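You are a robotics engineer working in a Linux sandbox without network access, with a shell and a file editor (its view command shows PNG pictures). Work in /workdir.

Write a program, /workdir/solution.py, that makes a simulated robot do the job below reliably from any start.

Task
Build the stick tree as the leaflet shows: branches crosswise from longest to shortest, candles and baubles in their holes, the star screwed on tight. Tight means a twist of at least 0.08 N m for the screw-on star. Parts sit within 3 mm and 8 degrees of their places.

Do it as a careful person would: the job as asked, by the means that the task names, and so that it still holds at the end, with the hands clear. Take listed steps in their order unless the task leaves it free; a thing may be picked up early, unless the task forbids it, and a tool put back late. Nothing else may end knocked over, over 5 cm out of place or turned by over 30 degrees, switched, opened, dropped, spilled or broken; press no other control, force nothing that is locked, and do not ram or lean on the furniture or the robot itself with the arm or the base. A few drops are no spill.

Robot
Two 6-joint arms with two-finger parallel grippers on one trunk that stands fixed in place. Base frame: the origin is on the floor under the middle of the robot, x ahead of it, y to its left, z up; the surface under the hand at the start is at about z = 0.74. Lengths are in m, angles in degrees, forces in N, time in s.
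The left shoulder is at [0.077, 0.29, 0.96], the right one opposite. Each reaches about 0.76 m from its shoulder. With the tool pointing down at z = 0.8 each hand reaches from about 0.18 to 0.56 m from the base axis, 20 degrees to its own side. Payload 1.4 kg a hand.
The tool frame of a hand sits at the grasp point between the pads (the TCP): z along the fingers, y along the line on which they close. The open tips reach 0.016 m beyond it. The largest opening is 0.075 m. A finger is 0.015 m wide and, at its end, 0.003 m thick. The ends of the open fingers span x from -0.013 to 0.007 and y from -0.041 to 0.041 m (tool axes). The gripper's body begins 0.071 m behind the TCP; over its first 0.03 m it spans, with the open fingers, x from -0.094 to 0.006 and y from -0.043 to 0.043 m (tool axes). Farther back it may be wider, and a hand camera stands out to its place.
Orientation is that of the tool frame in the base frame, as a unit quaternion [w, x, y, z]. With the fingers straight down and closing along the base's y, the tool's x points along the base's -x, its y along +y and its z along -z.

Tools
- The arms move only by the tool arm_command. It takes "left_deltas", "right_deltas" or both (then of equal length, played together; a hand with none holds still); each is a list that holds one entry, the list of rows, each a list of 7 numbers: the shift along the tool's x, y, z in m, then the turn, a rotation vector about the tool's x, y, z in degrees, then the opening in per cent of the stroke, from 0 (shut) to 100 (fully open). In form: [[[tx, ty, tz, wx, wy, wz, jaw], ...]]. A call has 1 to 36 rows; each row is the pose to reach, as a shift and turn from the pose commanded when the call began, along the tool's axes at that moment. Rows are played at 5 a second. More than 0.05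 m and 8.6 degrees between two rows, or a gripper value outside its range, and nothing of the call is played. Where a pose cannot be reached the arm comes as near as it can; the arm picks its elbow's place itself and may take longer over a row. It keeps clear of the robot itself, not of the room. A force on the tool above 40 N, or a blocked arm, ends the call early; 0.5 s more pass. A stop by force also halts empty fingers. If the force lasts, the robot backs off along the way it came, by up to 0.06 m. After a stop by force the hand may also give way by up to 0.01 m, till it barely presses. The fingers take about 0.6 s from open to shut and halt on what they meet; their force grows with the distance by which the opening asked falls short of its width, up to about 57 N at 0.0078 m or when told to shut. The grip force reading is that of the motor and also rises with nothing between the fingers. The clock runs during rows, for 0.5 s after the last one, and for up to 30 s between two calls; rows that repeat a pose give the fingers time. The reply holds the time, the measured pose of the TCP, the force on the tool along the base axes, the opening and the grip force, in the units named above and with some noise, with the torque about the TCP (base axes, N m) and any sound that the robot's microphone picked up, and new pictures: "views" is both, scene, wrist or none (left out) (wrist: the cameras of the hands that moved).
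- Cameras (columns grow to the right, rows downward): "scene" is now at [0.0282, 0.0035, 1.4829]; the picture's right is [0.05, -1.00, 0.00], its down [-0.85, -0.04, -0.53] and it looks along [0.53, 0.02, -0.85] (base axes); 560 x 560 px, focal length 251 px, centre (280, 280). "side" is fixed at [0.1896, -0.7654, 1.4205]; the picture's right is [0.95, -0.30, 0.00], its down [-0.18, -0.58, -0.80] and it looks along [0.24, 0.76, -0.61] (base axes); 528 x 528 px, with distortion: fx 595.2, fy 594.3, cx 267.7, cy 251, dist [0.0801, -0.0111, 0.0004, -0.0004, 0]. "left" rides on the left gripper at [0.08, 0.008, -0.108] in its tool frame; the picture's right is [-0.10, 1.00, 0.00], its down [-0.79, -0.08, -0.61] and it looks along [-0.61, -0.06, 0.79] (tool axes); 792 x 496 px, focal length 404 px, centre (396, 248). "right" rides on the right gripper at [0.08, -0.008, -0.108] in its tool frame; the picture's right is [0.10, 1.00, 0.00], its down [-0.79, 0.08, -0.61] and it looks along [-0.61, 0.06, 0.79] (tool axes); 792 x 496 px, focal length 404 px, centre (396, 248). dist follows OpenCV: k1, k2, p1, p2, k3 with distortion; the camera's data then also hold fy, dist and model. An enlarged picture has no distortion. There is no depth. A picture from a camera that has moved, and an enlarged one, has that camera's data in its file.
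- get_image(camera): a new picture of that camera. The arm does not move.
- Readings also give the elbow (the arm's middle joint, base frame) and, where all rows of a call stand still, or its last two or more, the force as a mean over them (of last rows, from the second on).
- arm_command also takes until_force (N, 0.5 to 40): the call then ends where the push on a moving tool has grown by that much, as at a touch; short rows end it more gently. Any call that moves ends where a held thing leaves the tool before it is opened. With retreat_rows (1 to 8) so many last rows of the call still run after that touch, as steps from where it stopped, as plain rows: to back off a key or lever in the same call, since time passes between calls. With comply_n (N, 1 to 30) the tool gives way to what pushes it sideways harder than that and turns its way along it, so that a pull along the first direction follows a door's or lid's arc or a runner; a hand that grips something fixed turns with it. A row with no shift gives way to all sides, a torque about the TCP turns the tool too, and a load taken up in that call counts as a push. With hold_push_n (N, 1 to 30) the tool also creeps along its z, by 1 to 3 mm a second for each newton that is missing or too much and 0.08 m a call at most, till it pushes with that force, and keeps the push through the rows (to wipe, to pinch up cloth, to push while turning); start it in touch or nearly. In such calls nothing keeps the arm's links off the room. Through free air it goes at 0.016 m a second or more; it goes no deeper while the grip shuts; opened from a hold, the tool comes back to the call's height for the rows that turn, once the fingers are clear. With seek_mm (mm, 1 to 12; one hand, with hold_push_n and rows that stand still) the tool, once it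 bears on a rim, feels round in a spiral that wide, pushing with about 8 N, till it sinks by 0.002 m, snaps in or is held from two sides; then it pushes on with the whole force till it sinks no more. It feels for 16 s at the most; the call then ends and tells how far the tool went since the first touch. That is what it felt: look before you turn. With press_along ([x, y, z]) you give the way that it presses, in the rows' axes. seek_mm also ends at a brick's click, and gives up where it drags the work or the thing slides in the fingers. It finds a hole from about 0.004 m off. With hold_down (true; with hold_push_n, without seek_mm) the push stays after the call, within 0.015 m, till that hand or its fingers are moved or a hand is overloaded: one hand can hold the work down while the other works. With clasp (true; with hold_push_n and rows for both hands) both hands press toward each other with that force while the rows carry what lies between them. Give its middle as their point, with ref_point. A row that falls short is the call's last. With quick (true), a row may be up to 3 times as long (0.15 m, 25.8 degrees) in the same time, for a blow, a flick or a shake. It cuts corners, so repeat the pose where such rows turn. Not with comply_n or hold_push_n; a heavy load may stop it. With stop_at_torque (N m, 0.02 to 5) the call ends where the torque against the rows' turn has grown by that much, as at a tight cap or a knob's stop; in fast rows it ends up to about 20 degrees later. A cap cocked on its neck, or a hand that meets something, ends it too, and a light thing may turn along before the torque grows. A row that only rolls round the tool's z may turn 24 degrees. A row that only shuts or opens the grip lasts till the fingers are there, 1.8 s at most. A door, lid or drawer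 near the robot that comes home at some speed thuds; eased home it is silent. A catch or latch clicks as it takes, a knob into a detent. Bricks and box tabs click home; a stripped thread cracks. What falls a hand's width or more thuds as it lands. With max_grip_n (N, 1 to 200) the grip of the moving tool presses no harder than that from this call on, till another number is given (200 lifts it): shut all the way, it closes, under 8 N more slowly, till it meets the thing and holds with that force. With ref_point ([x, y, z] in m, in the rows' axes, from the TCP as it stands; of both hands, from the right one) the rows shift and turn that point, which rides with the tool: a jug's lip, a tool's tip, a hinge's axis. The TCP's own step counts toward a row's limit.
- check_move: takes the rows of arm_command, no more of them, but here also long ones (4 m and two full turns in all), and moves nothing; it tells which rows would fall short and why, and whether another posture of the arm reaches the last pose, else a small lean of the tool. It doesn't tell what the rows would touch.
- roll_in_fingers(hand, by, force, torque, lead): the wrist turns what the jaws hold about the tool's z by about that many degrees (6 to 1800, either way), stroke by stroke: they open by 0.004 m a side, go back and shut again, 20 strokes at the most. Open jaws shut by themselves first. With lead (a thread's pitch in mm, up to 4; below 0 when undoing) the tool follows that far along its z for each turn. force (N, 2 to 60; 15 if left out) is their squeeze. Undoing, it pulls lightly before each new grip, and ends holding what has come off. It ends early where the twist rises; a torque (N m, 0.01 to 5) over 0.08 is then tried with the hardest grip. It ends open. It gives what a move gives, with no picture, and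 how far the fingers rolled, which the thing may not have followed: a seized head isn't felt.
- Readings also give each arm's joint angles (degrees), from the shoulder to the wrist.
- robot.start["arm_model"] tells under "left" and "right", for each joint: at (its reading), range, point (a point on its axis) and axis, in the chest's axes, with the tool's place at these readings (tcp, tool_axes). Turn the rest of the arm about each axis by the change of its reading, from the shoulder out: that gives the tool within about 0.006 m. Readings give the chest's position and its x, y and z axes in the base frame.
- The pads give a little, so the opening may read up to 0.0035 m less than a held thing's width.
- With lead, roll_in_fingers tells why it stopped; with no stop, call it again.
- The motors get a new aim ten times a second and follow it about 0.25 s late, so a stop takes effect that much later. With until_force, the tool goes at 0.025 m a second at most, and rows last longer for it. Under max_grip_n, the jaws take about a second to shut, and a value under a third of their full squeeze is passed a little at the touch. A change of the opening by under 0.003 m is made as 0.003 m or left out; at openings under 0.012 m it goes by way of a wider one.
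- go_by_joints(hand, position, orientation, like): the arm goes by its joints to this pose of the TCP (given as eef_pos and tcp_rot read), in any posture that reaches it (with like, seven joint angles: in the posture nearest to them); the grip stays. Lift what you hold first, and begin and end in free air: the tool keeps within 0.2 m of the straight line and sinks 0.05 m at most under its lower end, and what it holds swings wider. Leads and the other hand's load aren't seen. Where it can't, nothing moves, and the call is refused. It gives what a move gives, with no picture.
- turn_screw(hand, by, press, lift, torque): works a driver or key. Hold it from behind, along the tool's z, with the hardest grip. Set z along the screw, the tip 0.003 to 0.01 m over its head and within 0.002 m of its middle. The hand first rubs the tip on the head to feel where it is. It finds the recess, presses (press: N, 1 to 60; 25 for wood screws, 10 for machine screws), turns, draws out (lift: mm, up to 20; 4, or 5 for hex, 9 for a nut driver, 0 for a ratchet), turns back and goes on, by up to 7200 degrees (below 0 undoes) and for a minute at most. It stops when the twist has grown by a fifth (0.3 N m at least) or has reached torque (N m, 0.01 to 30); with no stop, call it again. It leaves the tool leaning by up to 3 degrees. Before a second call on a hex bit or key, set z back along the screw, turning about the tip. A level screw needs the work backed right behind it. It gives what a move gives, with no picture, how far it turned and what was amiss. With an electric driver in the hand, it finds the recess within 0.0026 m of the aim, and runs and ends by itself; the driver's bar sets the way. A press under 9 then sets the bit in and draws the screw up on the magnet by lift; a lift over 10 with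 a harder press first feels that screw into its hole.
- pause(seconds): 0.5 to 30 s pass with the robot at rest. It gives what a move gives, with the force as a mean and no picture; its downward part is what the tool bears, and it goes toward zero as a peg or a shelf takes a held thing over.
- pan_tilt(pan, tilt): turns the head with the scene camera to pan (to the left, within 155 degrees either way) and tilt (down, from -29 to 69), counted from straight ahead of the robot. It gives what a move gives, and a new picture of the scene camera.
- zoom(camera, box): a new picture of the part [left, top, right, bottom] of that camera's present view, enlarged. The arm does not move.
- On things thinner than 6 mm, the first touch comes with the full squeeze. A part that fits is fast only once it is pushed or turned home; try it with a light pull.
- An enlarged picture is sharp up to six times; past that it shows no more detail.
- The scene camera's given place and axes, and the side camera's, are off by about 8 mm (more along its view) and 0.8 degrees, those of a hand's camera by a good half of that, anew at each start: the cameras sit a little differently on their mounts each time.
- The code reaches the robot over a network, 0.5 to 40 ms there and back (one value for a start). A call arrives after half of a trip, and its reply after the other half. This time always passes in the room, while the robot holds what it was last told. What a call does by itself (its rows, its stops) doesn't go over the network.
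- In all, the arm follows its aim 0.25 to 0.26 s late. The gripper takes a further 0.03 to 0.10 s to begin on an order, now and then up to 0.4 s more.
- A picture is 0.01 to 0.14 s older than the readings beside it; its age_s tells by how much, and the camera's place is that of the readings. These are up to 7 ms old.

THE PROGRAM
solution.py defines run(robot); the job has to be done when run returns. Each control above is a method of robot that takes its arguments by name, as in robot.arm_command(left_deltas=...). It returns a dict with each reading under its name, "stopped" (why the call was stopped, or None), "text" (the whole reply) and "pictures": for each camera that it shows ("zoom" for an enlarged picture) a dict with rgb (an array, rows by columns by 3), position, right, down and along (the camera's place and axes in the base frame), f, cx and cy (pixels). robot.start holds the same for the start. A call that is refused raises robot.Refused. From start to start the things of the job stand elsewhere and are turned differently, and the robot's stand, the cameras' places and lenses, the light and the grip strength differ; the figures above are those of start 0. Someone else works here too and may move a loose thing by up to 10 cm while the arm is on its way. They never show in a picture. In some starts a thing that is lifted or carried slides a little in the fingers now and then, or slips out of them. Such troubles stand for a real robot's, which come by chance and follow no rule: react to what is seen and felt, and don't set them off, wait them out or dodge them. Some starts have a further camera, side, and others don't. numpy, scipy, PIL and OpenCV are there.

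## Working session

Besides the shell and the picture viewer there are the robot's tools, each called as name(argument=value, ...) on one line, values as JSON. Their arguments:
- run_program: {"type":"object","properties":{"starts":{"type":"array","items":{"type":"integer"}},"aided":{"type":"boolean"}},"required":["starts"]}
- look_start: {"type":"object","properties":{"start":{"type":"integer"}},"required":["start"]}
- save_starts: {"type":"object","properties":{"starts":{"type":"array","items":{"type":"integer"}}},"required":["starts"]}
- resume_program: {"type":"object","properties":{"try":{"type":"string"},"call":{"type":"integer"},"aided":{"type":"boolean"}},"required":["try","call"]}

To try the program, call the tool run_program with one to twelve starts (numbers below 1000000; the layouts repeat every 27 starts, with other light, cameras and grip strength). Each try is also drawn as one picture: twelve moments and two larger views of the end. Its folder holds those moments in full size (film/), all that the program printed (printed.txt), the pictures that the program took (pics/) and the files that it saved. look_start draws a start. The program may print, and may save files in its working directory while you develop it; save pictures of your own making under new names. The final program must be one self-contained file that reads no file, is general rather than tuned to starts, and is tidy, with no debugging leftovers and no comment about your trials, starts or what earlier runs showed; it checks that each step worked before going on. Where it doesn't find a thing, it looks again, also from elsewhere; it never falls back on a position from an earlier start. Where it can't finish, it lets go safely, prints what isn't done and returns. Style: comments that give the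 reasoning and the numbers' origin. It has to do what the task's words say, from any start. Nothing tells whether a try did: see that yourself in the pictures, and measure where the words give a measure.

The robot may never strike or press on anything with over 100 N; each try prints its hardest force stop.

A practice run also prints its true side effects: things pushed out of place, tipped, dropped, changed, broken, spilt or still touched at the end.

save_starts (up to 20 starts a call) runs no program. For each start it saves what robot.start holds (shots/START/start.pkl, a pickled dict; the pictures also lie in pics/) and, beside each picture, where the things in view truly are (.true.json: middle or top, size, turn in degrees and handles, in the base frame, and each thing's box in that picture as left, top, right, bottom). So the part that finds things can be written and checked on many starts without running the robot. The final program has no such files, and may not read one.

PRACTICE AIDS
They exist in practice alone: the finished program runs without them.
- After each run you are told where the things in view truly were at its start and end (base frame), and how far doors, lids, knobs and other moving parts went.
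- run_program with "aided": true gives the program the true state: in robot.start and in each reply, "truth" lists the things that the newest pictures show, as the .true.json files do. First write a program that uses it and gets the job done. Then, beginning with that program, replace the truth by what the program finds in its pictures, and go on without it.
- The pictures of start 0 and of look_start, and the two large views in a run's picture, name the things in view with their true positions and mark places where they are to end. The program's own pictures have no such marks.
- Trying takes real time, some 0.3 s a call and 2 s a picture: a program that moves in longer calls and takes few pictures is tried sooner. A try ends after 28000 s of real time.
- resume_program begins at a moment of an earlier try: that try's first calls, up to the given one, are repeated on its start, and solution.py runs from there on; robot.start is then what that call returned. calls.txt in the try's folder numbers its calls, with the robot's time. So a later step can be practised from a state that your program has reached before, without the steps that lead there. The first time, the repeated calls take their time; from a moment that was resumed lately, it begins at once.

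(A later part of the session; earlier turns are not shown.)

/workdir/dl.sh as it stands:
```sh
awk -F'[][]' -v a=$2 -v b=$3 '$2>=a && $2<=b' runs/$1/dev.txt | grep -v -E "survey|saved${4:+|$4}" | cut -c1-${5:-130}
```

```bash
cd /workdir && cat src/survey.py
```

```text
# ---------------------------------------------------------------- finding the parts

BOARD_TOP = 0.749  # the task gives the table at 0.74; the arms' calibration takes up any difference


def stitched(pictures):
    """Enlarged pictures from one camera as one picture, blended where they overlap."""
    f = pictures[0]["f"]
    spans = np.array([[-p["cx"], -p["cy"], p["rgb"].shape[1] - p["cx"], p["rgb"].shape[0] - p["cy"]]
                      for p in pictures]) * [[f / p["f"]] for p in pictures]
    corner = spans[:, :2].min(0)
    size = tuple(int(v) for v in spans[:, 2:].max(0) - corner)
    total = np.zeros((size[1], size[0], 4), np.float32)
    for picture, span in zip(pictures, spans):
        ramps = [np.minimum(np.arange(1, n + 1), np.arange(n, 0, -1)) for n in picture["rgb"].shape[:2]]
        weight = np.outer(*ramps).astype(np.float32)[..., None]
        k = f / picture["f"]
        move = np.column_stack([k * np.eye(2), span[:2] - corner + (k - 1) / 2])
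        total += cv2.warpAffine(np.dstack([picture["rgb"] * weight, weight]), move, size)
    rgb = np.rint(total[..., :3] / np.maximum(total[..., 3:], 1e-6)).astype(np.uint8)
    return dict(pictures[0], rgb=rgb, cx=-corner[0], cy=-corner[1])


def patches(mask, least):
    """The pixels (column, row) of each connected patch with at least so many, largest first."""
    count, labels, stats, _ = cv2.connectedComponentsWithStats(mask.astype(np.uint8))
    found = []
    for i in sorted(range(1, count), key=lambda i: -stats[i, 4]):
        x, y, w, h, area = stats[i]
        if area >= least:
            found.append(np.argwhere(labels[y:y + h, x:x + w] == i)[:, ::-1] + (x, y))
    return found


def silhouettes(view, things, grow=0):
    """The pixels that the things cover."""
    mask = np.zeros(view.rgb.shape[:2], np.uint8)
    for thing in things:
        for corners in thing.shape.corners:
            uv, depth = view.project(apply(thing.T, corners))
            if depth.min() > 0.02:
                cv2.fillConvexPoly(mask, cv2.convexHull(np.rint(uv).astype(np.int32)), 1)
    return cv2.dilate(mask, np.ones((2 * grow + 1,) * 2, np.uint8)) > 0


def agreement(traces):
    """The share of all the traces' points that lie on a clear colour step."""
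    weights = [t.weight.sum() for t in traces]
    return float(np.dot(weights, [t.agreement() for t in traces]) / max(sum(weights), 8))


def showed(thing):
    """Whether the last look showed a part where it is thought to be. A bauble has few points, and gleams."""
    return thing.score > (0.55 if thing.name == "bauble" else 0.65)


def undecided(thing):
    """Whether the views so far leave it open if a bauble stands or lies. One clear view gives some 30 votes."""
    most = max(thing.votes.values(), default=0)
    return thing.found_from is not None and len({(tilt > 0, floor) for (tilt, _, floor), votes in thing.votes.items() if votes > most - 20}) != 1


def stands_out(view, tone, by):
    """Where a tone (0-255) is greater than in the 12 cm round about."""
    tone, half = np.clip(tone, 0, 255).astype(np.uint8), view.pixels(0.06, view.camera.p * (1, 1, 0) + BOARD_TOP * UP)
    return tone > cv2.medianBlur(tone, 2 * min(half, 120) + 1) + float(by)


def best_fit(views, guesses, others, search, keep=3):
    """The guess that suits the views best once it is fitted, with its agreement."""
    if len(guesses) > keep:
        def promise(guess):
            traces = [Trace(view, guess, others, max(4, view.pixels(search / 2, guess.p)), 5) for view in views]
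            return sum(t.weight.sum() * t.best_shift(1)[1] for t in traces if t.n) / max(8, sum(t.weight.sum() for t in traces))
        guesses = sorted(guesses, key=promise, reverse=True)[:keep]
    scores = []
    for guess in guesses:
        before, pairs = guess.T, [(view, guess) for view in views]
        scores.append(agreement(fit(pairs, others, search, (3, 2, 1.2), 5)) - 0.006 * surprise(guess, before))
    return guesses[int(np.argmax(scores))], max(scores)


def find_foot(view):
    """The foot's pose from the red patch that comes nearest to its plate's size, or None."""
    found = []
    for pixels in patches(paint_match(view.soft, "red") > 0.5, 100):
        (x, y), sides, angle = cv2.minAreaRect(view.on_level(pixels, BOARD_TOP + 0.018)[:, :2].astype(np.float32))
        found.append((abs(np.array(sides) - 0.118).max(), pose(rot_z(wrap(angle, 90)), (x, y, BOARD_TOP))))
    misfit, T = min(found, key=lambda f: f[0], default=(1, None))
    return T if misfit < 0.025 else None


def find_leaflet(view, frame):
    """The leaflet, at the pose behind the board where its outline is whitest inside against outside."""
    corners = leaflet_card(np.eye(4)).shape.corners[0][:4]
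    rim = np.vstack([np.linspace(a, b, 12)[1:-1] for a, b in zip(corners, np.roll(corners, -1, 0))])
    inward = 0.04 * (corners.mean(0) - rim)
    places = np.array([(x, y, -BOARD_HEIGHT) for x in np.arange(0.15, 0.38, 0.005) for y in np.arange(-0.3, 0.4, 0.007)])
    found = []
    for yaw in np.arange(-30, 31, 1.5):
        points = apply(frame, places[:, None, None] + np.stack([rim + inward, rim - inward], 1) @ rot_z(yaw).T)
        white = view.colours(view.project(points)[0]) @ (-1, 0, 2)
        merit = np.tanh((white[..., 0] - white[..., 1]) / 60).sum(1)
        found.append((merit.max(), pose(rot_z(yaw), places[merit.argmax()])))
    return leaflet_card(frame @ max(found, key=lambda f: f[0])[1])


class Bench:
    """All that is known of the table: what is fixed, the loose parts and the parts that are built in."""

    def __init__(self, frame):
        self.frame = frame
        self.fixed = fixtures(frame)
        self.room = [surroundings(frame), robot_stand()]
        self.foot = part("foot", frame.copy(), None)
        self.loose, self.built, self.phantoms = [], [], []  # phantoms looked like parts, but not from close by
        # With their margin, ways through free air keep over the height of a lying part, in case one is not known.
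        self.carpet = Thing(Shape().box((1.2, 3.0), -0.3, 0.014, (0.385, 0)), frame)

    def things(self, but=()):
        return [t for t in self.fixed + [self.foot] + self.built + self.loose if not any(t is b for b in but)]

    def floor(self, p):
        """The height of the board or table under a point."""
        x, y, _ = apply(inv(self.frame), p)
        return BOARD_TOP if -0.170 < x < 0.149 and abs(y) < 0.4 else BOARD_TOP - BOARD_HEIGHT

    def on_floor(self, view, uv, height):
        """Where a sight line is `height` above the board or table."""
        return view.on_level(uv, self.floor(view.on_level(uv, BOARD_TOP + height)) + height)

    def keep_up(self, thing):
        """A view from afar may put a part some millimetres into the board or the table."""
        points = apply(thing.T, np.vstack(thing.shape.corners))
        depth = -Solids(self.fixed[3:4] + self.room[:1]).gap(np.pad(points, ((0, 0), (0, 1))))
        thing.T = shifted(thing.T, max(0, depth - 0.0005) * UP)

    def on_table(self, p):
        x, y, _ = apply(inv(self.frame), p)
        return -0.26 < x < 0.45 and abs(y) < 0.75

    def rack_holes(self):
        """Each hole's rack, and the pose of an ornament in it."""
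        return [(rack, rack.T @ pose(None, (0, y, RACK_HEIGHT - STEM_LENGTH)))
                for rack in self.fixed if rack.name == "rack" for y in RACK_HOLES]

    def unexplained(self, view, mask, least, covers):
        """Patches in a mask, of at least `least` square metres, that no known thing accounts for."""
        found = []
        for pixels in patches(mask & ~silhouettes(view, [t for t in self.things() if t.name != "board"], 2), 12):
            p = view.on_level(pixels.mean(0), BOARD_TOP + 0.01)
            area = len(pixels) * (np.linalg.norm(p - view.camera.p) / view.f) ** 2
            ahead = (p - view.camera.p) @ view.camera.T[:3, 2] > 0
            if ahead and area > least and self.on_table(p) and not hidden(view.camera.p, p[None], covers, 0)[0]:
                found.append((pixels, area))
        return found

    def branch_guesses(self, view, names, covers):
        """For each square hole in green, and each green patch, the branches that could lie there."""
        for pixels, _ in self.unexplained(view, paint_match(view.soft, "green") > 0.5, 4e-4, covers):
            mask = np.zeros(view.rgb.shape[:2], np.uint8)
            mask[pixels[:, 1], pixels[:, 0]] = 1
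            filled = np.zeros_like(mask)
            cv2.drawContours(filled, cv2.findContours(mask, cv2.RETR_EXTERNAL, cv2.CHAIN_APPROX_SIMPLE)[0], -1, 1, -1)
            scale = view.f / np.linalg.norm(view.on_level(pixels.mean(0), BOARD_TOP) - view.camera.p)
            dark = (filled > 0) & (view.soft[..., 1] < 0.5 * np.percentile(view.soft[mask > 0, 1], 70))
            holes = [h.mean(0) for h in patches(dark, 6e-5 * scale ** 2) if np.ptp(h, axis=0).max() < 0.024 * scale]
            for seed, height in [(h, BRANCH_HEIGHT) for h in holes] + [(pixels.mean(0), 0.013)]:
                # Its heading is the one along which a strip stays green farthest to both sides.
                p = view.on_level(seed, BOARD_TOP + height)
                yaws, steps = np.radians(np.arange(0, 180, 1.5)), np.arange(-0.14, 0.1401, 0.002)
                along = np.column_stack([np.cos(yaws), np.sin(yaws), 0 * yaws])[:, None, None]
                strip = p + along * steps[:, None, None] + np.cross(UP, along) * np.array([-0.009, 0.009])[:, None]
                uv = np.clip(np.rint(view.project(strip)[0]).astype(int), 0, view.size - 1)
                green = filled[uv[..., 1], uv[..., 0]].all(2)
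                reach = np.array([side[:, len(steps) // 2:].cumprod(1).sum(1) for side in (green, green[:, ::-1])])
                best = np.flatnonzero(reach.sum(0) >= reach.sum(0).max() - 2)
                yaw = np.degrees(np.angle(np.exp(2j * yaws[best]).sum()) / 2)
                lengths = 0.004 * reach[:, best].max(1) - 0.006
                rolls = (0,) if height == BRANCH_HEIGHT else (0, np.pi / 2)
                yield [part(name, pose(rot_z(yaw) @ rot([roll, 0, 0]), (*p[:2], BOARD_TOP + 0.009)))
                       for name in names for roll in rolls if abs(SHAPES[name].length - lengths).min() < 0.02]

    def postures(self, bauble):
        """Baubles whose ball is on the sight line along which this one's was found, by tilt, heading and floor.
        One stands on its stem, leans its ball on something, or lies with the stem any way round: on the floor,
        or in the air, as the ball is not quite round."""
        eye, ball, props = bauble.found_from, apply(bauble.T, BALL_CENTRE * UP), Solids(self.things([bauble]))
        found, near = {}, 0.005 * np.array([(1, 1, 0), (-1, -1, 0)])
        ways = (0, 360, BALL_CENTRE), (35, 20, 0.0195), (55, 15, 0.015), (75, 12, BALL_RADIUS), (112, 15, 0.009), (158, 45, 0.009)
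        for (tilt, step, height), floor in itertools.product(ways, (BOARD_TOP - BOARD_HEIGHT, BOARD_TOP)):
            p = eye + (ball - eye) * (floor + height - eye[2]) / (ball[2] - eye[2])
            leans = 0 < tilt < 75
            for yaw in () if leans and props.gap(np.append(p, BALL_RADIUS)[None]) > 0.003 else range(0, 360, step):
                R = rot_z(yaw) @ rot([0, np.radians(tilt), 0])
                if floor in map(self.floor, p - leans * BALL_CENTRE * R[:, 2] + near):
                    found[tilt, yaw, floor] = part("bauble", pose(R, p - BALL_CENTRE * R[:, 2]), FOUND_LYING if tilt else FOUND)
        return found

    def weigh_postures(self, view, bauble, covers):
        """One view may show neither a bauble's thin stem nor how high its ball is, so the views vote on its posture."""
        guesses, others = self.postures(bauble), self.things([bauble]) + covers
        millimetre, votes = 0.001 * view.f / np.linalg.norm(bauble.p - view.camera.p), {}
        for key, guess in guesses.items():
            trace = Trace(view, guess, others, 3 + int(3 * millimetre), 2 * millimetre)
            # Stray edges give a share of about 0.2.
            votes[key] = trace.n and (trace.best_shift(1 + int(millimetre))[1] - 0.2) * trace.weight.sum()
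        if max(votes.values(), default=0) > 3:
            # Most baubles stand, and a shadow may pass for a stem.
            bauble.votes = {key: 0.9 * bauble.votes.get(key, 0) + votes[key] + 6 * guess.T[2, 2] for key, guess in guesses.items()}
            best = guesses[max(votes, key=bauble.votes.get)]
            if best.T[:3, 2] @ bauble.T[:3, 2] < 0.95 or gap(best.T, bauble.T)[0] > 0.006:
                bauble.score = agreement(fit([(view, best)], others, 0.003, (2, 1.2), 4))
                bauble.T, bauble.doubt = best.T, FOUND

    def guesses(self, view, kind, names, covers):
        """Groups of poses, each group for one place where a part of this kind may be."""
        yellow = view.soft[..., :2].min(2) - view.soft[..., 2]
        if kind == "branch":
            yield from self.branch_guesses(view, names, covers)
        elif kind == "rod":
            yield [part(kind, self.fixed[0].T.copy(), SEATED)]
        elif kind in ORNAMENTS:
            yield from ([part(kind, T, SEATED)] for _, T in self.rack_holes())
        elif kind == "lying rod":
            for mask in stands_out(view, yellow, 12), stands_out(view, 255 - view.soft[..., 1], 25):  # its top, and its shade
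                for pixels, _ in self.unexplained(view, mask, 6e-4, covers):
                    points = view.on_level(pixels, self.on_floor(view, pixels.mean(0), ROD_WIDTH / 2)[2])
                    _, spread, axes = np.linalg.svd(np.cov(points.T))
                    if 0.03 ** 2 < spread[0] < 0.08 ** 2 and spread[1] < 0.01 ** 2:
                        yield [part("rod", pose(rot_z(heading(along)) @ LYING, points.mean(0) - back * along))
                               for along in (axes[0], -axes[0]) for back in np.arange(0.06, 0.15, 0.008)]
        elif kind == "lying candle":
            grey = 255 * view.soft.min(2) / (view.soft.max(2) + 20)
            for pixels, area in self.unexplained(view, stands_out(view, grey, 30), 1.5e-4, covers):
                p, turns = self.on_floor(view, pixels.mean(0), CANDLE_WIDTH / 2), [rot_z(yaw) @ LYING for yaw in range(0, 360, 10)]
                if area < 9e-4:
                    yield [part("candle", pose(R, p - 0.031 * R[:, 2])) for R in turns]
        elif kind == "stray bauble":
            for pixels, area in self.unexplained(view, paint_match(view.soft, "red") > 0.5, 0.4e-4, covers):
                if area < 6e-4:
                    bauble = part("bauble", pose(None, self.on_floor(view, pixels.mean(0), BALL_CENTRE) - BALL_CENTRE * UP))
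                    fit([(view, bauble)], self.things() + covers, 0.007, (2, 1.2), 4)
                    bauble.found_from = view.camera.p
                    self.weigh_postures(view, bauble, covers)
                    yield [bauble]
        elif kind == "star":
            # In bright light the star is as pale as the wood, but always yellower than what is round it.
            for pixels, area in self.unexplained(view, stands_out(view, yellow, 22), 4e-4, covers):
                p = self.on_floor(view, pixels.mean(0), 0.010) - 0.004 * UP
                turns = [rot_z(yaw) @ LYING @ rot_z(90) for yaw in range(0, 360, 12)]
                if area < 25e-4:
                    yield [part(kind, pose(R, p - 0.032 * R[:, 2])) for R in turns]

    def find_tree(self, view, covers, least=0.002):
        """Follow the foot, with all that is built on it, if it has gone farther than `least`. Returns the fit's score."""
        tries = []
        for search, turn in ((0.004, 0), (0.004, -8), (0.03, 0), (0.03, -25), (0.03, 25), (0.11, 0)):
            move = turned(np.eye(4), np.radians(turn) * UP, self.foot.p)
            foot = part("foot", move @ self.foot.T, ((search, search, 0.0001), (0.02, 0.02, 5)))
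            riders = [Thing(t.shape, move @ t.T, carrier=foot) for t in self.built]
            tries.append((agreement(fit([(view, foot)], riders + self.fixed + covers, search, (5, 3, 2, 1.2), 5)), foot.T))
            if tries[-1][0] > 0.7:
                break
        score, T = max(tries, key=lambda t: t[0])
        far, turn = gap(T, self.foot.T)
        if score > 0.45 and max(far, turn / 1000) > least:  # a degree moves its edges by a millimetre
            for thing in self.built:
                thing.T, thing.doubt = T @ inv(self.foot.T) @ thing.T, TOUCHED
            self.foot.T, self.foot.doubt = T, SLID
        return score

    def look_over(self, view, wanted, covers):
        """Bring the parts up to date from a view. `wanted` names all that should lie about."""
        self.find_tree(view, covers)
        for thing in list(self.loose):
            trace, = fit([(view, thing.copy(NUDGED))], self.things([thing]) + covers, 0, (1.5,), 5)
            if trace.n > 0.4 * trace.expected > 0 and trace.agreement() < (0.45 if thing.name == "bauble" else 0.7):
                self.loose.remove(thing)
        self.find_parts(view, wanted, covers, 0.45)

    def find_parts(self, view, wanted, covers, least):
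        """Add those of the wanted parts that a view shows with a score of at least `least`."""
        for kind in ("branch", "star", "rod", "candle", "stray bauble", "bauble", "lying rod", "lying candle"):
            for _ in range(2):  # a part that lies against another shows better once that one is known
                missing = [name for name in self.missing(wanted) if name.startswith(kind.split()[-1])]
                groups = self.guesses(view, kind, sorted(set(missing)), covers) if missing else ()
                found = [best_fit([view], group, self.things() + covers, 0.004, 4) for group in groups if group]
                for thing, score in sorted(found, key=lambda f: -f[1]):
                    doubted = any(t.name == thing.name and gap(t.T, thing.T)[0] < 0.03 for t in self.phantoms)
                    if score > (0.8 if doubted else 0.7 if "lying" in kind else least) and thing.name in missing and not self.taken(thing):
                        thing.score = score
                        self.keep_up(thing)
                        self.loose.append(thing)
                        missing.remove(thing.name)

    def find_again(self, view, thing, covers):
        """Take a loose part to where a view shows one of its name, if it does."""
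        wanted = [t.name for t in self.loose]
        self.loose.remove(thing)
        self.find_parts(view, wanted, covers, 0.65)
        if not self.missing(wanted):
            vars(thing).update(vars(self.loose.pop()))
        self.loose.append(thing)

    def missing(self, wanted):
        return list((Counter(wanted) - Counter(t.name for t in self.loose)).elements())

    def taken(self, thing):
        """Whether another part already fills this one's middle."""
        middle = np.append(apply(thing.T, thing.shape.beads[:, :3].mean(0)), 0)[None]
        return bool(self.loose + self.built) and Solids(self.loose + self.built).gap(middle) < 0.001
```

```bash
cd /workdir && cat src/scout.py
```

```text
# ---------------------------------------------------------------- getting to know the table

KIT = ["rod", "star"] + [f"branch {i + 1}" for i in range(len(BRANCH_LENGTHS))] + 4 * ["candle", "bauble"]
PARKED = {hand: pose(tool_axes(0, 0), (0.26, 0.42 * SIDE[hand], 1.0)) for hand in HANDS}  # out of the head's view


class Scout(Rig):
    """Finds the parts, and places to look at them from."""

    def wake(self):
        """Take the arms out of the way, find the foot, and fit the head's and the hands' cameras."""
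        for arm in self.arms.values():
            self.anchor(arm, inverse(arm.hand, shifted(forward(arm.hand, arm.read), (-0.01, 0, 0.01))))
            self.line(arm, PARKED[arm.hand], 0.04, jaw=FULL_OPENING)
            arm.camera_mount = fit_mount([self.robot.start["pictures"][arm.hand], self.hand_picture(arm)], arm.told_mount)
            arm.adopt()
        for pan, tilt in ((0, 58), (0, 48), (20, 58), (-20, 58)):
            picture = self.robot.pan_tilt(pan=pan, tilt=tilt)["pictures"]["scene"]
            self.head = Thing(None, told_pose(picture), (0.02, 2), "head")
            self.head_lens = picture["f"], np.array([picture["cx"], picture["cy"]]), picture["rgb"].shape[1]
            foot = find_foot(View(picture, self.head))
            if foot is not None:
                break
        else:
            raise Trouble("the tree's foot is not to be seen")
        view = self.table_view(foot)
        closer = find_foot(view)
        self.bench = Bench(foot if closer is None else closer)
        fit([(view, thing) for thing in self.bench.things() if thing.name != "board"], search=0.012, rounds=(4, 3))
        traces = fit([(view, thing) for thing in self.bench.things()], rounds=(3, 2, 1.2))
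        DEV.say('head', [round(t.agreement(), 2) for t in traces], self.bench.frame[:3, 3], heading(self.bench.frame[:, 0]))
        self.head.doubt = 4 * self.head.covariance  # it was fitted to things that are only a few pixels high
        self.bench.room.append(find_leaflet(View(picture, self.head), self.bench.frame))
        self.survey(view)
        for arm in self.arms.values():
            self.calibrate(arm)
        self.bench.room[1].T = blend(*(arm.base for arm in self.arms.values()), 0.5)

    def table_view(self, foot):
        corners = list(itertools.product((-0.24, 0.3), (-0.56, 0.56), (0,)))
        return self.head_view(apply(foot, corners), 160)

    def wanted(self):
        """The names of the parts that should lie about."""
        placed = self.bench.built + [arm.held for arm in self.arms.values() if arm.held]
        return list((Counter(KIT) - Counter(t.name for t in placed)).elements())

    def park(self, arm):
        if gap(arm.tool(), PARKED[arm.hand])[0] > 0.04:
            self.travel(arm, arm.solve(PARKED[arm.hand]))
        if arm.adrift:
            self.anchor(arm, arm.aim)

    def survey(self, view=None):
        """Bring the loose parts up to date with the head's camera."""
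        if view is None:
            for arm in self.arms.values():
                self.park(arm)
            view = self.table_view(self.bench.frame)
        view.camera = self.head.copy()
        self.bench.look_over(view, self.wanted(), self.covers())
        self.overview = view
        DEV.say('survey', [(t.name, t.p.round(3).tolist()) for t in self.bench.loose], 'missing', self.bench.missing(self.wanted()))

    def viewpoint(self, arm, points, merit=None, avoid=None, margin=0.02, distances=(0.18, 0.22, 0.28), but=()):
        """Joint angles from which a hand's camera sees the points past its own fingers, or None. `merit` rates
        a line of sight (camera to points); the arm keeps `margin` from all things and from the beads `avoid`."""
        points = np.atleast_2d(points)
        other = self.other(arm)
        things = self.bench.things() + self.bench.room
        solids = Solids(things, other.beads() if avoid is None else np.vstack([avoid, other.beads()]))
        screens = self.bench.things(but) + self.bench.room + [Cover(other.beads(carried=other.carried(held=False)))]
        options = []
        for azimuth, pitch in itertools.product(range(-180, 180, 15), range(0, 110, 15)):
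            R = tool_axes(azimuth, pitch)
            for far, aside in itertools.product(distances, (0, -0.4, 0.4)):
                sight = far * R @ unit((-0.32, aside, 0.95))  # 20 degrees over the picture's middle, clear of the fingertips
                q = arm.solve(pose(R, points.mean(0) - sight - R @ arm.mount[:3, 3]))
                if arm.room(q) > 5:
                    worth = (merit(sight) if merit else 0.2 / far) - 0.1 * abs(aside) - 0.02 * abs(q - arm.q).sum()
                    options.append((worth, points.mean(0) - sight, q))
        best = None, None
        for worth, eye, q in sorted(options, key=lambda o: -o[0]):
            if best[0] is not None and worth <= best[0]:
                break
            worth -= hidden(eye, points, screens, 0.001).mean()
            if (best[0] is None or worth > best[0]) and solids.gap(arm.beads(q)) > margin:
                best = worth, q
        return best[1]

    def sides_of(self, thing):
        """Bring a hand's camera to a part from three sides in turn, and yield that arm each time."""
        middle, sights = apply(thing.T, thing.shape.bounds[0]), []

        def merit(sight):
            return 0.2 / np.linalg.norm(sight) - max([0] + [unit(sight) @ earlier for earlier in sights])

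        for arm in 2 * sorted(self.arms.values(), key=lambda arm: np.linalg.norm(arm.shoulder - middle)):
            self.park(self.other(arm))
            q = self.viewpoint(arm, [middle, middle + 0.02 * UP], merit, but=[thing])
            if q is not None and len(sights) < 3:
                self.travel(arm, q, FULL_OPENING)
                sights.append(unit(middle - arm.camera().p))
                yield arm

    def examine(self, thing):
        """Measure a loose part from close by, and forget it if it is not there."""
        for arm in self.sides_of(thing):
            thing.doubt = FOUND
            self.look([arm])
            DEV.say('examine', thing.name, thing.p.round(3), '%.2f %d' % (thing.score, thing.seen), 'up %.2f' % thing.T[2, 2], undecided(thing))
            if thing.score < 0.45:
                self.bench.find_again(self.views[0].fixed(), thing, self.covers())
            elif showed(thing) and not undecided(thing):
                return
        if thing.score < 0.45:
            self.bench.loose.remove(thing)
            self.bench.phantoms.append(thing)

    def search(self, name):
        """Look for a part with the hands' cameras, first where the head does not see: under and behind the tree."""
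        grid = [(x, y, BOARD_TOP + 0.01) for x in np.arange(0.12, 0.7, 0.04) for y in np.arange(-0.52, 0.53, 0.04)]
        bench = self.bench
        left = np.array([p for p in grid if bench.on_table(p)])
        left = left[Solids(bench.fixed[:3] + [bench.foot] + bench.room).gaps(np.pad(left, ((0, 0), (0, 1)))) > 0.005]
        in_sight = ~hidden(self.head.p, left, bench.things() + self.covers(), 0.015)
        left = left[np.argsort(np.linalg.norm(left - bench.foot.p, axis=1) + in_sight)]
        for _ in range(16):
            if not len(left) or name not in bench.missing(self.wanted()):
                break
            apart = np.linalg.norm(left - left[0], axis=1)
            done = apart < 0.03
            for arm in sorted(self.arms.values(), key=lambda arm: np.linalg.norm(arm.shoulder - left[0])):
                self.park(self.other(arm))
                q = self.viewpoint(arm, left[apart < 0.1], lambda sight: -0.3 * unit(sight)[2], None, 0.03, (0.25, 0.32))
                if q is not None:
                    self.travel(arm, q, FULL_OPENING)
                    self.look([arm])
                    view = self.views[0].fixed()
                    bench.find_parts(view, self.wanted(), self.covers(), 0.55)
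                    near = view.inside(view.project(left)[0], 50) & (np.linalg.norm(left - view.camera.p, axis=1) < 0.45)
                    done |= near & ~hidden(view.camera.p, left, bench.things() + self.covers(), 0.005)
                    DEV.say('search', arm.hand, left[0], done.sum(), 'of', len(left), bench.missing(self.wanted()))
                    break
            left = left[~done]

    def calibrate(self, arm):
        """Look at the table from a few very different postures, which settles the arm's model."""
        for turn in range(8):
            spot = apply(self.bench.frame, (0.04, SIDE[arm.hand] * (0.0, 0.16, -0.04, 0.1)[turn % 4], 0.03))
            toward = tool_axes(SIDE[arm.hand] * (-35, -85, -10, 40, -70, 0, 70, -40)[turn], (40, 60, 75, 45, 40, 30, 50, 70)[turn])[:, 2]
            q = self.viewpoint(arm, spot, lambda sight: unit(sight) @ toward, None, 0.035 + 1.3 * arm.unsure, (0.24, 0.3, 0.38))
            with suppress(Trouble):  # one view more or less does not matter
                self.travel(arm, q)
                before = arm.tool()
                ok = self.look([arm])
                if ok and arm.unsure < ROUGH:
                    self.bench.find_parts(self.views[0].fixed(), self.wanted(), self.covers(), 0.7)
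                DEV.say('calib', arm.hand, ok, 'unsure %.1f' % (arm.unsure * 1000), 'moved', gap(before, arm.tool()))
        self.park(arm)
```

```bash
cd /workdir && cat src/parts.py; grep -n "def doubt_matrix" -A14 src/fit.py; grep -n "def surprise" -A10 src/*.py
```

```text
# ---------------------------------------------------------------- the kit
# Sizes are measured from enlarged pictures of the parts. Each part's z is its upright direction.

BRANCH_LENGTHS = (0.250, 0.225, 0.200, 0.175, 0.150, 0.125, 0.100, 0.075)
BRANCH_WIDTH, BRANCH_HEIGHT, SQUARE_HOLE = 0.028, 0.020, 0.013
ORNAMENTS = ("candle", "bauble")
ORNAMENT_ON = {0: "candle", 1: "candle", 4: "bauble", 5: "bauble"}  # by the branch's level, as on the leaflet
ROUND_HOLE, HOLE_FROM_END = 0.0067, 0.011
SOCKET_TOP, SOCKET_DEPTH, BOARD_HEIGHT = 0.060, 0.040, 0.009
ROD_WIDTH, ROD_SHAFT, ROD_NECK, ROD_LENGTH = 0.012, 0.198, 0.202, 0.212
STEM_WIDTH, STEM_LENGTH, CHAMFER = 0.006, 0.013, 0.0013
CANDLE_WIDTH, CANDLE_TOP, FLAME_TOP = 0.013, 0.0485, 0.064
BALL_RADIUS, BALL_CENTRE = 0.0095, 0.0217
STAR_OUTER, STAR_INNER, STAR_TIP, STAR_THICKNESS, STAR_CENTRE = 0.0282, 0.0139, 0.0015, 0.012, 0.034
STAR_SPAN, STAR_TIPS = 0.0548, 0.0427  # across the level pair of tips, and their height over the sleeve's mouth
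SLEEVE_WIDTH, SLEEVE_SLIDE, STAR_SEAT = 0.016, 0.0042, 0.0014  # its way over the stud to the thread; its last height over the top branch
RACK_HEIGHT, RACK_HOLES = 0.0147, (-0.0825, -0.0275, 0.0275, 0.0825)


def foot_shape():
    s = Shape().prism(oblong(0.114), 0, 0.020, "red", radius=0.003, low_weight=0.3)
    s.prism(oblong(0.0378), 0.020, SOCKET_TOP, "brown", low="seam", radius=0.0003)
    s.hole(oblong(0.0131), SOCKET_TOP, "brown")
    return s.box((0.114, 0.114), 0, 0.020).box((0.0378, 0.0378), 0.020, SOCKET_TOP)


def block_shape(x, y, height, holes=()):
    s = Shape().prism(oblong(x, y), 0, height, "brown", low_weight=0.3).box((x, y), 0, height)
    for at in holes:
        s.hole(circle(ROUND_HOLE, (0, at)), height, "brown")
    return s


def rod_shape():
    s = Shape().prism(oblong(ROD_WIDTH), 0.002, ROD_SHAFT, "wood")
    s.prism(oblong(0.75 * ROD_WIDTH), 0, 0.002, "any", taper=1 / 0.75, high=None)
    s.prism(oblong(ROD_WIDTH), ROD_SHAFT, ROD_NECK, "wood", taper=0.75, low=None)
    s.prism(circle(0.006), ROD_NECK, ROD_LENGTH - 0.0013, "brass", smooth=True, low=None, high=None)
    s.prism(circle(0.006), ROD_LENGTH - 0.0013, ROD_LENGTH, "brass", taper=0.6, smooth=True, low=None)
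    return s.box((ROD_WIDTH, ROD_WIDTH), 0, ROD_NECK).post(0.006, ROD_NECK, ROD_LENGTH)


def branch_shape(level):
    length = BRANCH_LENGTHS[level]
    s = Shape().prism(oblong(length, BRANCH_WIDTH), -BRANCH_HEIGHT / 2, BRANCH_HEIGHT / 2, "green", radius=0.0004,
                      end_weight=3)  # only the ends tell the branches apart
    for up in (1, -1):
        s.hole(oblong(SQUARE_HOLE), up * BRANCH_HEIGHT / 2, "green", up, weight=3)
    for end in (-1, 1) if level in ORNAMENT_ON else ():
        s.hole(circle(ROUND_HOLE, (end * (length / 2 - HOLE_FROM_END), 0)), BRANCH_HEIGHT / 2, "green")
    s.length = length
    return s.box((length, BRANCH_WIDTH), -BRANCH_HEIGHT / 2, BRANCH_HEIGHT / 2)


def stem_shape():
    s = Shape().prism(circle(STEM_WIDTH), CHAMFER, STEM_LENGTH, "wood", smooth=True, low=None, high=None)
    s.prism(circle(STEM_WIDTH / 1.5), 0, CHAMFER, "wood", taper=1.5, smooth=True, high=None)
    return s.post(STEM_WIDTH, 0, STEM_LENGTH)


def candle_shape():
    s = stem_shape().prism(circle(CANDLE_WIDTH), STEM_LENGTH, CANDLE_TOP, "white", smooth=True)
    s.prism(circle(0.0045), CANDLE_TOP, 0.054, "flame", taper=1.5, smooth=True, low=None, high=None)
    s.prism(circle(0.0068), 0.054, FLAME_TOP, "flame", taper=0.25, smooth=True, low=None, high=None)
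    return s.post(CANDLE_WIDTH, STEM_LENGTH, CANDLE_TOP).post(0.007, CANDLE_TOP, FLAME_TOP)


def bauble_shape():
    s = stem_shape().ball((0, 0, BALL_CENTRE), BALL_RADIUS, "red")
    return s.post(2 * BALL_RADIUS, BALL_CENTRE - BALL_RADIUS, BALL_CENTRE + BALL_RADIUS)


def star_shape():
    """The star stands in its x-z plane, on the mouth of its sleeve."""
    frame, half = pose(rot([np.pi / 2, 0, 0]), (0, 0, STAR_CENTRE)), STAR_THICKNESS / 2
    arms = [pose(rot_z(90 + 72 * i)) for i in range(5)]
    notch = STAR_INNER * np.array([math.cos(math.pi / 5), math.sin(math.pi / 5), 0])
    ray = np.array([(STAR_OUTER, -STAR_TIP / 2, 0), (STAR_OUTER, STAR_TIP / 2, 0), notch])
    outline = np.vstack([apply(arm, ray) for arm in arms])[:, :2]
    s = Shape().prism(outline, -half, half, "yellow", convex=False, frame=frame)
    for arm in arms:
        s.lump(apply(frame @ arm, [p + z * UP for p in (*ray, notch * (1, -1, 1), -notch * (1, 0, 0)) for z in (-half, half)]))
        s.box((0.018, 0.014), -half, half, (0.009, 0), frame @ arm).box((0.01, 0.006), -half, half, (0.023, 0), frame @ arm)
    s.prism(circle(SLEEVE_WIDTH), 0, 0.014, "brass", smooth=True, high=None)
    s.prism(circle(SLEEVE_WIDTH), 0.014, 0.021, "brass", taper=0.55, smooth=True, low=None, high=None)
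    return s.hole(circle(0.0063), 0, "brass", -1).post(SLEEVE_WIDTH, 0, 0.02)


SHAPES = {"foot": foot_shape(), "rod": rod_shape(), "candle": candle_shape(), "bauble": bauble_shape(), "star": star_shape()}
SHAPES.update({f"branch {i + 1}": branch_shape(i) for i in range(len(BRANCH_LENGTHS))})

# How far a fit may move a part (m along, degrees about the base axes): one that was just found, one that
# stands in a hole, and one that was measured before.
FOUND = ((0.01, 0.01, 0.004), (6, 6, 10))
FOUND_LYING = ((0.01, 0.01, 0.0015), (3, 3, 10))
SEATED = ((0.001, 0.001, 0.0005), (1, 1, 2))
NUDGED = (0.001, 1)
TOUCHED = ((0.002, 0.002, 0.001), (1.5, 1.5, 2.5))  # the play in the holes lets the parts of the tree shift so far
DRIFT = (0.0003, 0.3)  # added after each look, so that old pictures fade
FLAT_DRIFT = ((0.0003, 0.0003, 0.00001), (0.002, 0.002, 0.3))
SLID = ((0.002, 0.002, 0.0001), (0.02, 0.02, 1.5))  # the foot, once the tree has been touched


def part(name, T, doubt=FOUND):
    return Thing(SHAPES[name], T, doubt, name)


LYING = rot([0, np.pi / 2, 0])  # lays a part's upright direction along x


def resting(name):
    """A turn in which a part rests on a level top, and how high its origin is then."""
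    tilt = np.radians(75)  # a bauble lies on its ball and the end of its stem
    return {"rod": (LYING, ROD_WIDTH / 2), "candle": (LYING, CANDLE_WIDTH / 2),
            "bauble": (rot([0, tilt, 0]), BALL_RADIUS - BALL_CENTRE * math.cos(tilt)),
            "star": (LYING @ rot_z(90), SLEEVE_WIDTH / 2)}.get(name, (np.eye(3), BRANCH_HEIGHT / 2))


def fixtures(frame):
    """The rod's holder, the racks and the board, in the frame of the place where the foot is set out."""
    def at(x, y):
        return frame @ pose(None, (x, y, 0))

    rack = block_shape(0.027, 0.205, RACK_HEIGHT, RACK_HOLES)
    board = Shape().prism(oblong(0.319, 0.800), -BOARD_HEIGHT, 0, "wood", low=None).box((0.319, 0.800), -0.03, 0)
    return [Thing(block_shape(0.032, 0.036, 0.0297), at(0.125, 0.075), name="holder"),
            Thing(rack, at(0.1233, 0.2477), name="rack"), Thing(rack, at(0.1233, -0.2477), name="rack"),
            Thing(board, at(-0.0105, 0), name="board")]


def surroundings(frame):
    """What the arms have to keep off besides the kit: the table, the peg, the tray and the walls."""
    s = Shape().box((1.2, 3.0), -0.3, -BOARD_HEIGHT, (0.385, 0)).post(0.006, -0.003, 0.009, (0.123, -0.075))
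    s.box((0.13, 0.11), -0.02, 0.02, (0.25, -0.185))
    s.box((0.2, 3.0), 0, 1.0, (0.57, 0)).box((3.0, 0.2), -0.5, 1.0, (0, 0.75))
    return Thing(s, frame, name="room")


def leaflet_card(T):
    """The leaflet is an A3 card that leans back by 30 degrees. T is the middle of its lower edge."""
    face = pose(rot([0, np.radians(-60), 0]))
    s = Shape().box((0.3, 0.43), -0.12, 0.004, (0.15, 0), face)
    s.lump([*apply(face, [(0, -0.21, 0), (0.297, -0.21, 0), (0.297, 0.21, 0), (0, 0.21, 0)]), (0.16, -0.21, 0), (0.16, 0.21, 0)])
    return Thing(s, T, name="leaflet")


def robot_stand():
    """The plate that the arms stand on, and the post of the head."""
    s = Shape().box((0.26, 0.94), 0.82, 0.895, (0.035, 0)).post(0.09, 0.85, 1.6).post(0.2, 1.4, 1.62, (0.02, 0))
    s.lump(list(itertools.product((-0.095, 0.168), (-0.47, 0.47), (0.82, 0.895))))
    return Thing(s, np.eye(4), name="stand")
191:def doubt_matrix(doubt):
192-    if isinstance(doubt, np.ndarray):
193-        return doubt
194-    return np.diag(np.concatenate([np.broadcast_to(doubt[0], 3), np.radians(np.broadcast_to(doubt[1], 3))]) ** 2)
195-
196-
197-def surprise(thing, before):
198-    """The square of how far a fit has moved a thing, measured by its doubt and 1.5 mm or degrees more."""
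199-    moved = difference(thing.T, before)
200-    return float(moved @ np.linalg.solve(doubt_matrix(thing.doubt) + doubt_matrix((0.0015, 1.5)), moved))
201-
202-
203-def leeway(view, thing):
204-    """How far (m) the doubts let a thing lie from its expected place in a view."""
205-    far = np.linalg.norm(thing.p - view.camera.p)
src/fit.py:197:def surprise(thing, before):
src/fit.py-198-    """The square of how far a fit has moved a thing, measured by its doubt and 1.5 mm or degrees more."""
src/fit.py-199-    moved = difference(thing.T, before)
src/fit.py-200-    return float(moved @ np.linalg.solve(doubt_matrix(thing.doubt) + doubt_matrix((0.0015, 1.5)), moved))
src/fit.py-201-
src/fit.py-202-
src/fit.py-203-def leeway(view, thing):
src/fit.py-204-    """How far (m) the doubts let a thing lie from its expected place in a view."""
src/fit.py-205-    far = np.linalg.norm(thing.p - view.camera.p)
src/fit.py-206-    movers = [(thing, 0.03)] + ([] if thing.carrier is view.camera else [(view.camera, far), (thing.carrier, 0.15)])
src/fit.py-207-    spreads = [(np.diag(doubt_matrix(x.doubt)), lever) for x, lever in movers if x and x.doubt is not None]
```

```bash
cd /workdir && sh dl.sh 029_start31 540 890 "settle|travel|saved|   held|line up|confirm|search" 150 | head -64
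```

```text
[542] tip [-0.5 -0.2  8.7] scores 0.96 0.94 carrier [ 3. 14.] 89.8
[547] left candle 0.91 79 [-0.2 -0.4  0.5 -5.8 -2.1 -0.6] foot [ 1.7 -1.6  0.2 -0.2 -0.2 -3.8]
[547] fetch bauble 13 left cost 5.8 play 0.008 0.004 hold [-6.  0. 32.] [ 0.54  0.   -0.84]
[550] pick bauble score 0.89 seen 22 moved 0.0030 0.5 up 1.00
[552] pick bauble score 0.52 seen 15 moved 0.0000 0.0 up 1.00
[552] TROUBLE the bauble is not where it was
[559] examine bauble [0.507 0.19  0.749] 0.83 19 up 1.00 False
[559] fetch bauble 13 left cost 5.7 play 0.008 0.004 hold [-6.  0. 32.] [ 0.54  0.   -0.84]
[561] pick bauble score 0.90 seen 22 moved 0.0019 1.2 up 1.00
[563] pick bauble score 0.87 seen 26 moved 0.0053 15.0 up 0.96
[566] at grip [-0.8 -1.1 -1.3] opening 0.0348 asked 0.035
[567] gripped 0.0168 0.019
[569] lifted 0.80 22 grip off [  1.5  -0.3   2.7 -20.2 -33.7   8.2]
[573] carried bauble score 0.83 slid 0.0046 13.6 cost 2.0 play 0.004 hands 2
[578] carried bauble score 0.84 slid 0.0004 0.2 cost 2.5 play 0.008 hands 2
[594] tip [ 0.   0.9 10.8] scores 0.76 0.96 carrier [-11.   9.] -1.4
[597] tip [ 0.2 -0.4  3.6] scores 0.35 0.97 carrier [-10.  11.] -2.0
[602] left bauble 0.82 22 [-0.4 -1.1  0.8 -0.9 -3.8 -4.3] foot [-1.3  0.   0.3 -0.3 -0.2  7.3]
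[602] fetch bauble 14 right cost 2.6 play 0.008 0.008 hold [-9.  0. 27.] [ 0.77  0.   -0.64]
[605] pick bauble score 0.95 seen 27 moved 0.0016 1.8 up 1.00
[607] pick bauble score 0.95 seen 29 moved 0.0004 1.2 up 1.00
[610] at grip [-0.3 -0.5 -0.1] opening 0.0348 asked 0.035
[611] gripped 0.017 0.019
[613] lifted 0.90 25 grip off [ 0.7 -0.   0.1  7.7 -0.7 -8.9]
[617] carried bauble score 0.75 slid 0.0020 0.9 cost 1.4 play 0.008 hands 2
[623] tip [ 0.1 -0.   6.7] scores 0.86 0.97 carrier [-5. 18.] -1.6
[628] left bauble 0.94 31 [ -0.4   0.6   0.2  20.    6.2 -20.8] foot [-1.3  0.   0.3 -0.3 -0.2  7.3]
[628] fetch bauble 15 left cost 2.7 play 0.008 0.008 hold [-8.  0. 29.] [ 0.64  0.   -0.77]
[631] pick bauble score 0.82 seen 27 moved 0.0009 1.0 up 1.00
[633] pick bauble score 0.73 seen 30 moved 0.0001 0.7 up 1.00
[635] at grip [-0.3 -1.3 -0.1] opening 0.0348 asked 0.035
[636] gripped 0.0173 0.019
[638] lifted 0.82 22 grip off [  5.   -1.3  -3.5  26.9 486.3 -23.1]
[642] carried bauble score 0.51 slid 0.0011 0.1 cost 1.6 play 0.004 hands 2
[652] tip [-0.2  0.6 10.1] scores 0.52 0.97 carrier [ 0. -2.] 87.8
[657] left bauble 0.02 28 [-2.7  0.1 -0.  -3.7  3.6 24.9] foot [-1.2 -0.1  0.3 -0.3 -0.2 12.7]
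[667] TROUBLE the bauble does not sit in its place
[673] try seat 15
[682] try seat 16
[727] examine bauble [0.639 0.021 0.74 ] 0.00 28 up 1.00 True
[730] examine bauble [0.639 0.021 0.74 ] 0.01 28 up 1.00 True
[733] examine bauble [0.639 0.021 0.74 ] 0.10 28 up 1.00 True
[734] fetch bauble 16 right cost 2.7 play 0.008 0.008 hold [-8.  0. 29.] [ 0.64  0.   -0.77]
[736] pick bauble score 0.97 seen 15 moved 0.0004 0.0 up 1.00
[738] pick bauble score 0.91 seen 15 moved 0.0011 0.2 up 1.00
[740] at grip [-0.7 -0.1 -0.3] opening 0.0355 asked 0.035
[741] gripped 0.0168 0.019
[743] lifted 0.94 22 grip off [  0.1   0.4   1.5  -4.3 -11.9   3.7]
[747] carried bauble score 0.84 slid 0.0014 1.0 cost 1.4 play 0.008 hands 2
[753] tip [-0.4 -0.4  8.8] scores 0.93 0.97 carrier [ 0. 16.] 85.5
[758] left bauble 0.98 31 [-0.5 -0.4  0.2 -3.9  5.   2. ] foot [-1.3 -0.4  0.2 -0.3 -0.2 -3. ]
[763] try seat 15
[780] examine bauble [0.631 0.618 0.742] 0.02 27 up 1.00 True
[783] examine bauble [0.631 0.618 0.742] 0.00 27 up 1.00 True
[784] TROUBLE the bauble is not to be seen
[790] try seat 15
[792]    camera left [0.89] unsure 3.6
[807] examine bauble [0.648 0.644 0.743] 0.08 25 up 1.00 True
[810]    camera left [0.   0.01 0.06 0.05 0.01 0.   0.06 0.06] unsure 3.3
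[810] examine bauble [0.648 0.644 0.743] 0.01 26 up 1.00 True
[811] TROUBLE the bauble is not to be seen
[817] try seat 15
[819]    camera left [0.87] unsure 3.7
[849] examine bauble [ 0.514 -0.552  0.74 ] 0.24 23 up 1.00 True
```

```bash
cd /workdir && export OMP_NUM_THREADS=1 && sh dl.sh 029_start31 636 657 "settle|travel|saved" 190; cat lh.py; python lh.py 029_start31 2 4 70 563 638 642:0 642:1 r563 r638 r642:0 r642:1
```

```text
[636] gripped 0.0173 0.019
[638]    held bauble [[4.78, 0.44], [12.21, 0.8], [11.3, 0.79], [13.88, 0.86], [10.55, 0.7]] [  3.1  -1.3  -4.2  26.3 485.1 -22.6]
[638] lifted 0.82 22 grip off [  5.   -1.3  -3.5  26.9 486.3 -23.1]
[642]    held bauble [[12.9, 0.57], [10.14, 0.56], [10.42, 0.55], [6.6, 0.48], [10.09, 0.59]] [ 0.1  0.  -0.4  0.7  1.3 -0.7]
[642] carried bauble score 0.51 slid 0.0011 0.1 cost 1.6 play 0.004 hands 2
[645]    held bauble [[13.46, 0.59], [11.49, 0.59], [9.25, 0.57], [8.03, 0.54], [10.42, 0.59]] [-0.5  0.   0.6 -2.7 -9.7  6.7]
[645] line up bauble score 0.60 34 on 0.97 143 [-0.8  0.7  2.6] [ 0.2  0.2 -0. ] model [-0.  -0.1 -0. ]
[649]    held bauble [[11.5, 0.56], [9.19, 0.56], [8.0, 0.54], [5.57, 0.48], [10.09, 0.59]] [-0.4 -0.   0.1  1.2 11.2 -2.7]
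[649] line up bauble score 0.53 32 on 0.98 143 [-0.7 -0.4 -0.4] [-0.5 -0.3  0.2] model [-0.  0. -0.]
[652]    held bauble [[7.39, 0.49], [6.76, 0.56], [3.35, 0.44], [5.97, 0.51], [7.31, 0.54]] [ 0.1  0.   0.  -0.9 -4.7  2. ]
[652] tip [-0.2  0.6 10.1] scores 0.52 0.97 carrier [ 0. -2.] 87.8
[657] left bauble 0.02 28 [-2.7  0.1 -0.  -3.7  3.6 24.9] foot [-1.2 -0.1  0.3 -0.3 -0.2 12.7]
"""lh.py RUN scale cols half n[:view] ... crops round the held (or named) thing; raw and overlay side by side"""
from dv import *
load_src('head','kin','shapes','fit','parts','body','survey',g=globals())
import os
def look_pictures(L,n):
    i=[k for k,e in enumerate(L) if e[1]=='note' and e[2]['tag']=='look' and e[0]==n][0]; rec=L[i][2]; out=[]
    for name,pts,T in rec['views']:
        if name in HANDS: p=[e for e in L[:i] if name in (e[3].get('pictures') or {})][-1][3]['pictures'][name]; out.append((name,dict(p,rgb=p['rgb']),pts,T))
    return out,rec
if __name__=='__main__':
  L=load_log(sys.argv[1]); scale=float(sys.argv[2]); cols=int(sys.argv[3]); half=int(sys.argv[4]); ims=[]
  for a in sys.argv[5:]:
    raw=a[0]=='r'; a=a.lstrip('r').split(':'); V,rec=look_pictures(L,int(a[0])); nm,TT,_,sc=rec['things'][-1]
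    held=[t for t in rec['things'] if t[0]==os.environ.get('NAME','bauble')]
    tip=apply(V[0][3]@inv(pose(np.array([[-.1,1,0],[-.79,-.08,-.61],[-.61,-.06,.79]]).T,(.08,0,-.108))),(0,0,0.01))
    nm,TT,_,sc=min(held,key=lambda t:np.linalg.norm(t[1][:3,3]-tip))
    for k,(name,p,pts,T) in enumerate(V):
        if len(a)>1 and a[1] and int(a[1])!=k: continue
        c=apply(inv(T)@TT,SHAPES[nm].bounds[0]); u,v=int(p['cx']+p['f']*c[0]/c[2]),int(p['cy']+p['f']*c[1]/c[2])
        u=min(max(u,half),792-half); v=min(max(v,half),496-half); box=[u-half,v-half,u+half,v+half]
        im=cv2.resize(p['rgb'][box[1]:box[3],box[0]:box[2]],None,fx=scale,fy=scale,interpolation=cv2.INTER_CUBIC).copy()
        for u,v,g in [] if raw else pts: cv2.circle(im,(int(((u-box[0]+.5)*scale-.5)*16),int(((v-box[1]+.5)*scale-.5)*16)),20,(0,255,255) if g else (255,0,255),-1,cv2.LINE_AA,4)
        cv2.putText(im,'%s %s %.2f'%(a[0],name,sc),(4,16),0,0.55,(255,255,0),2); ims.append(im)
  sheet(ims,cols=cols)
```

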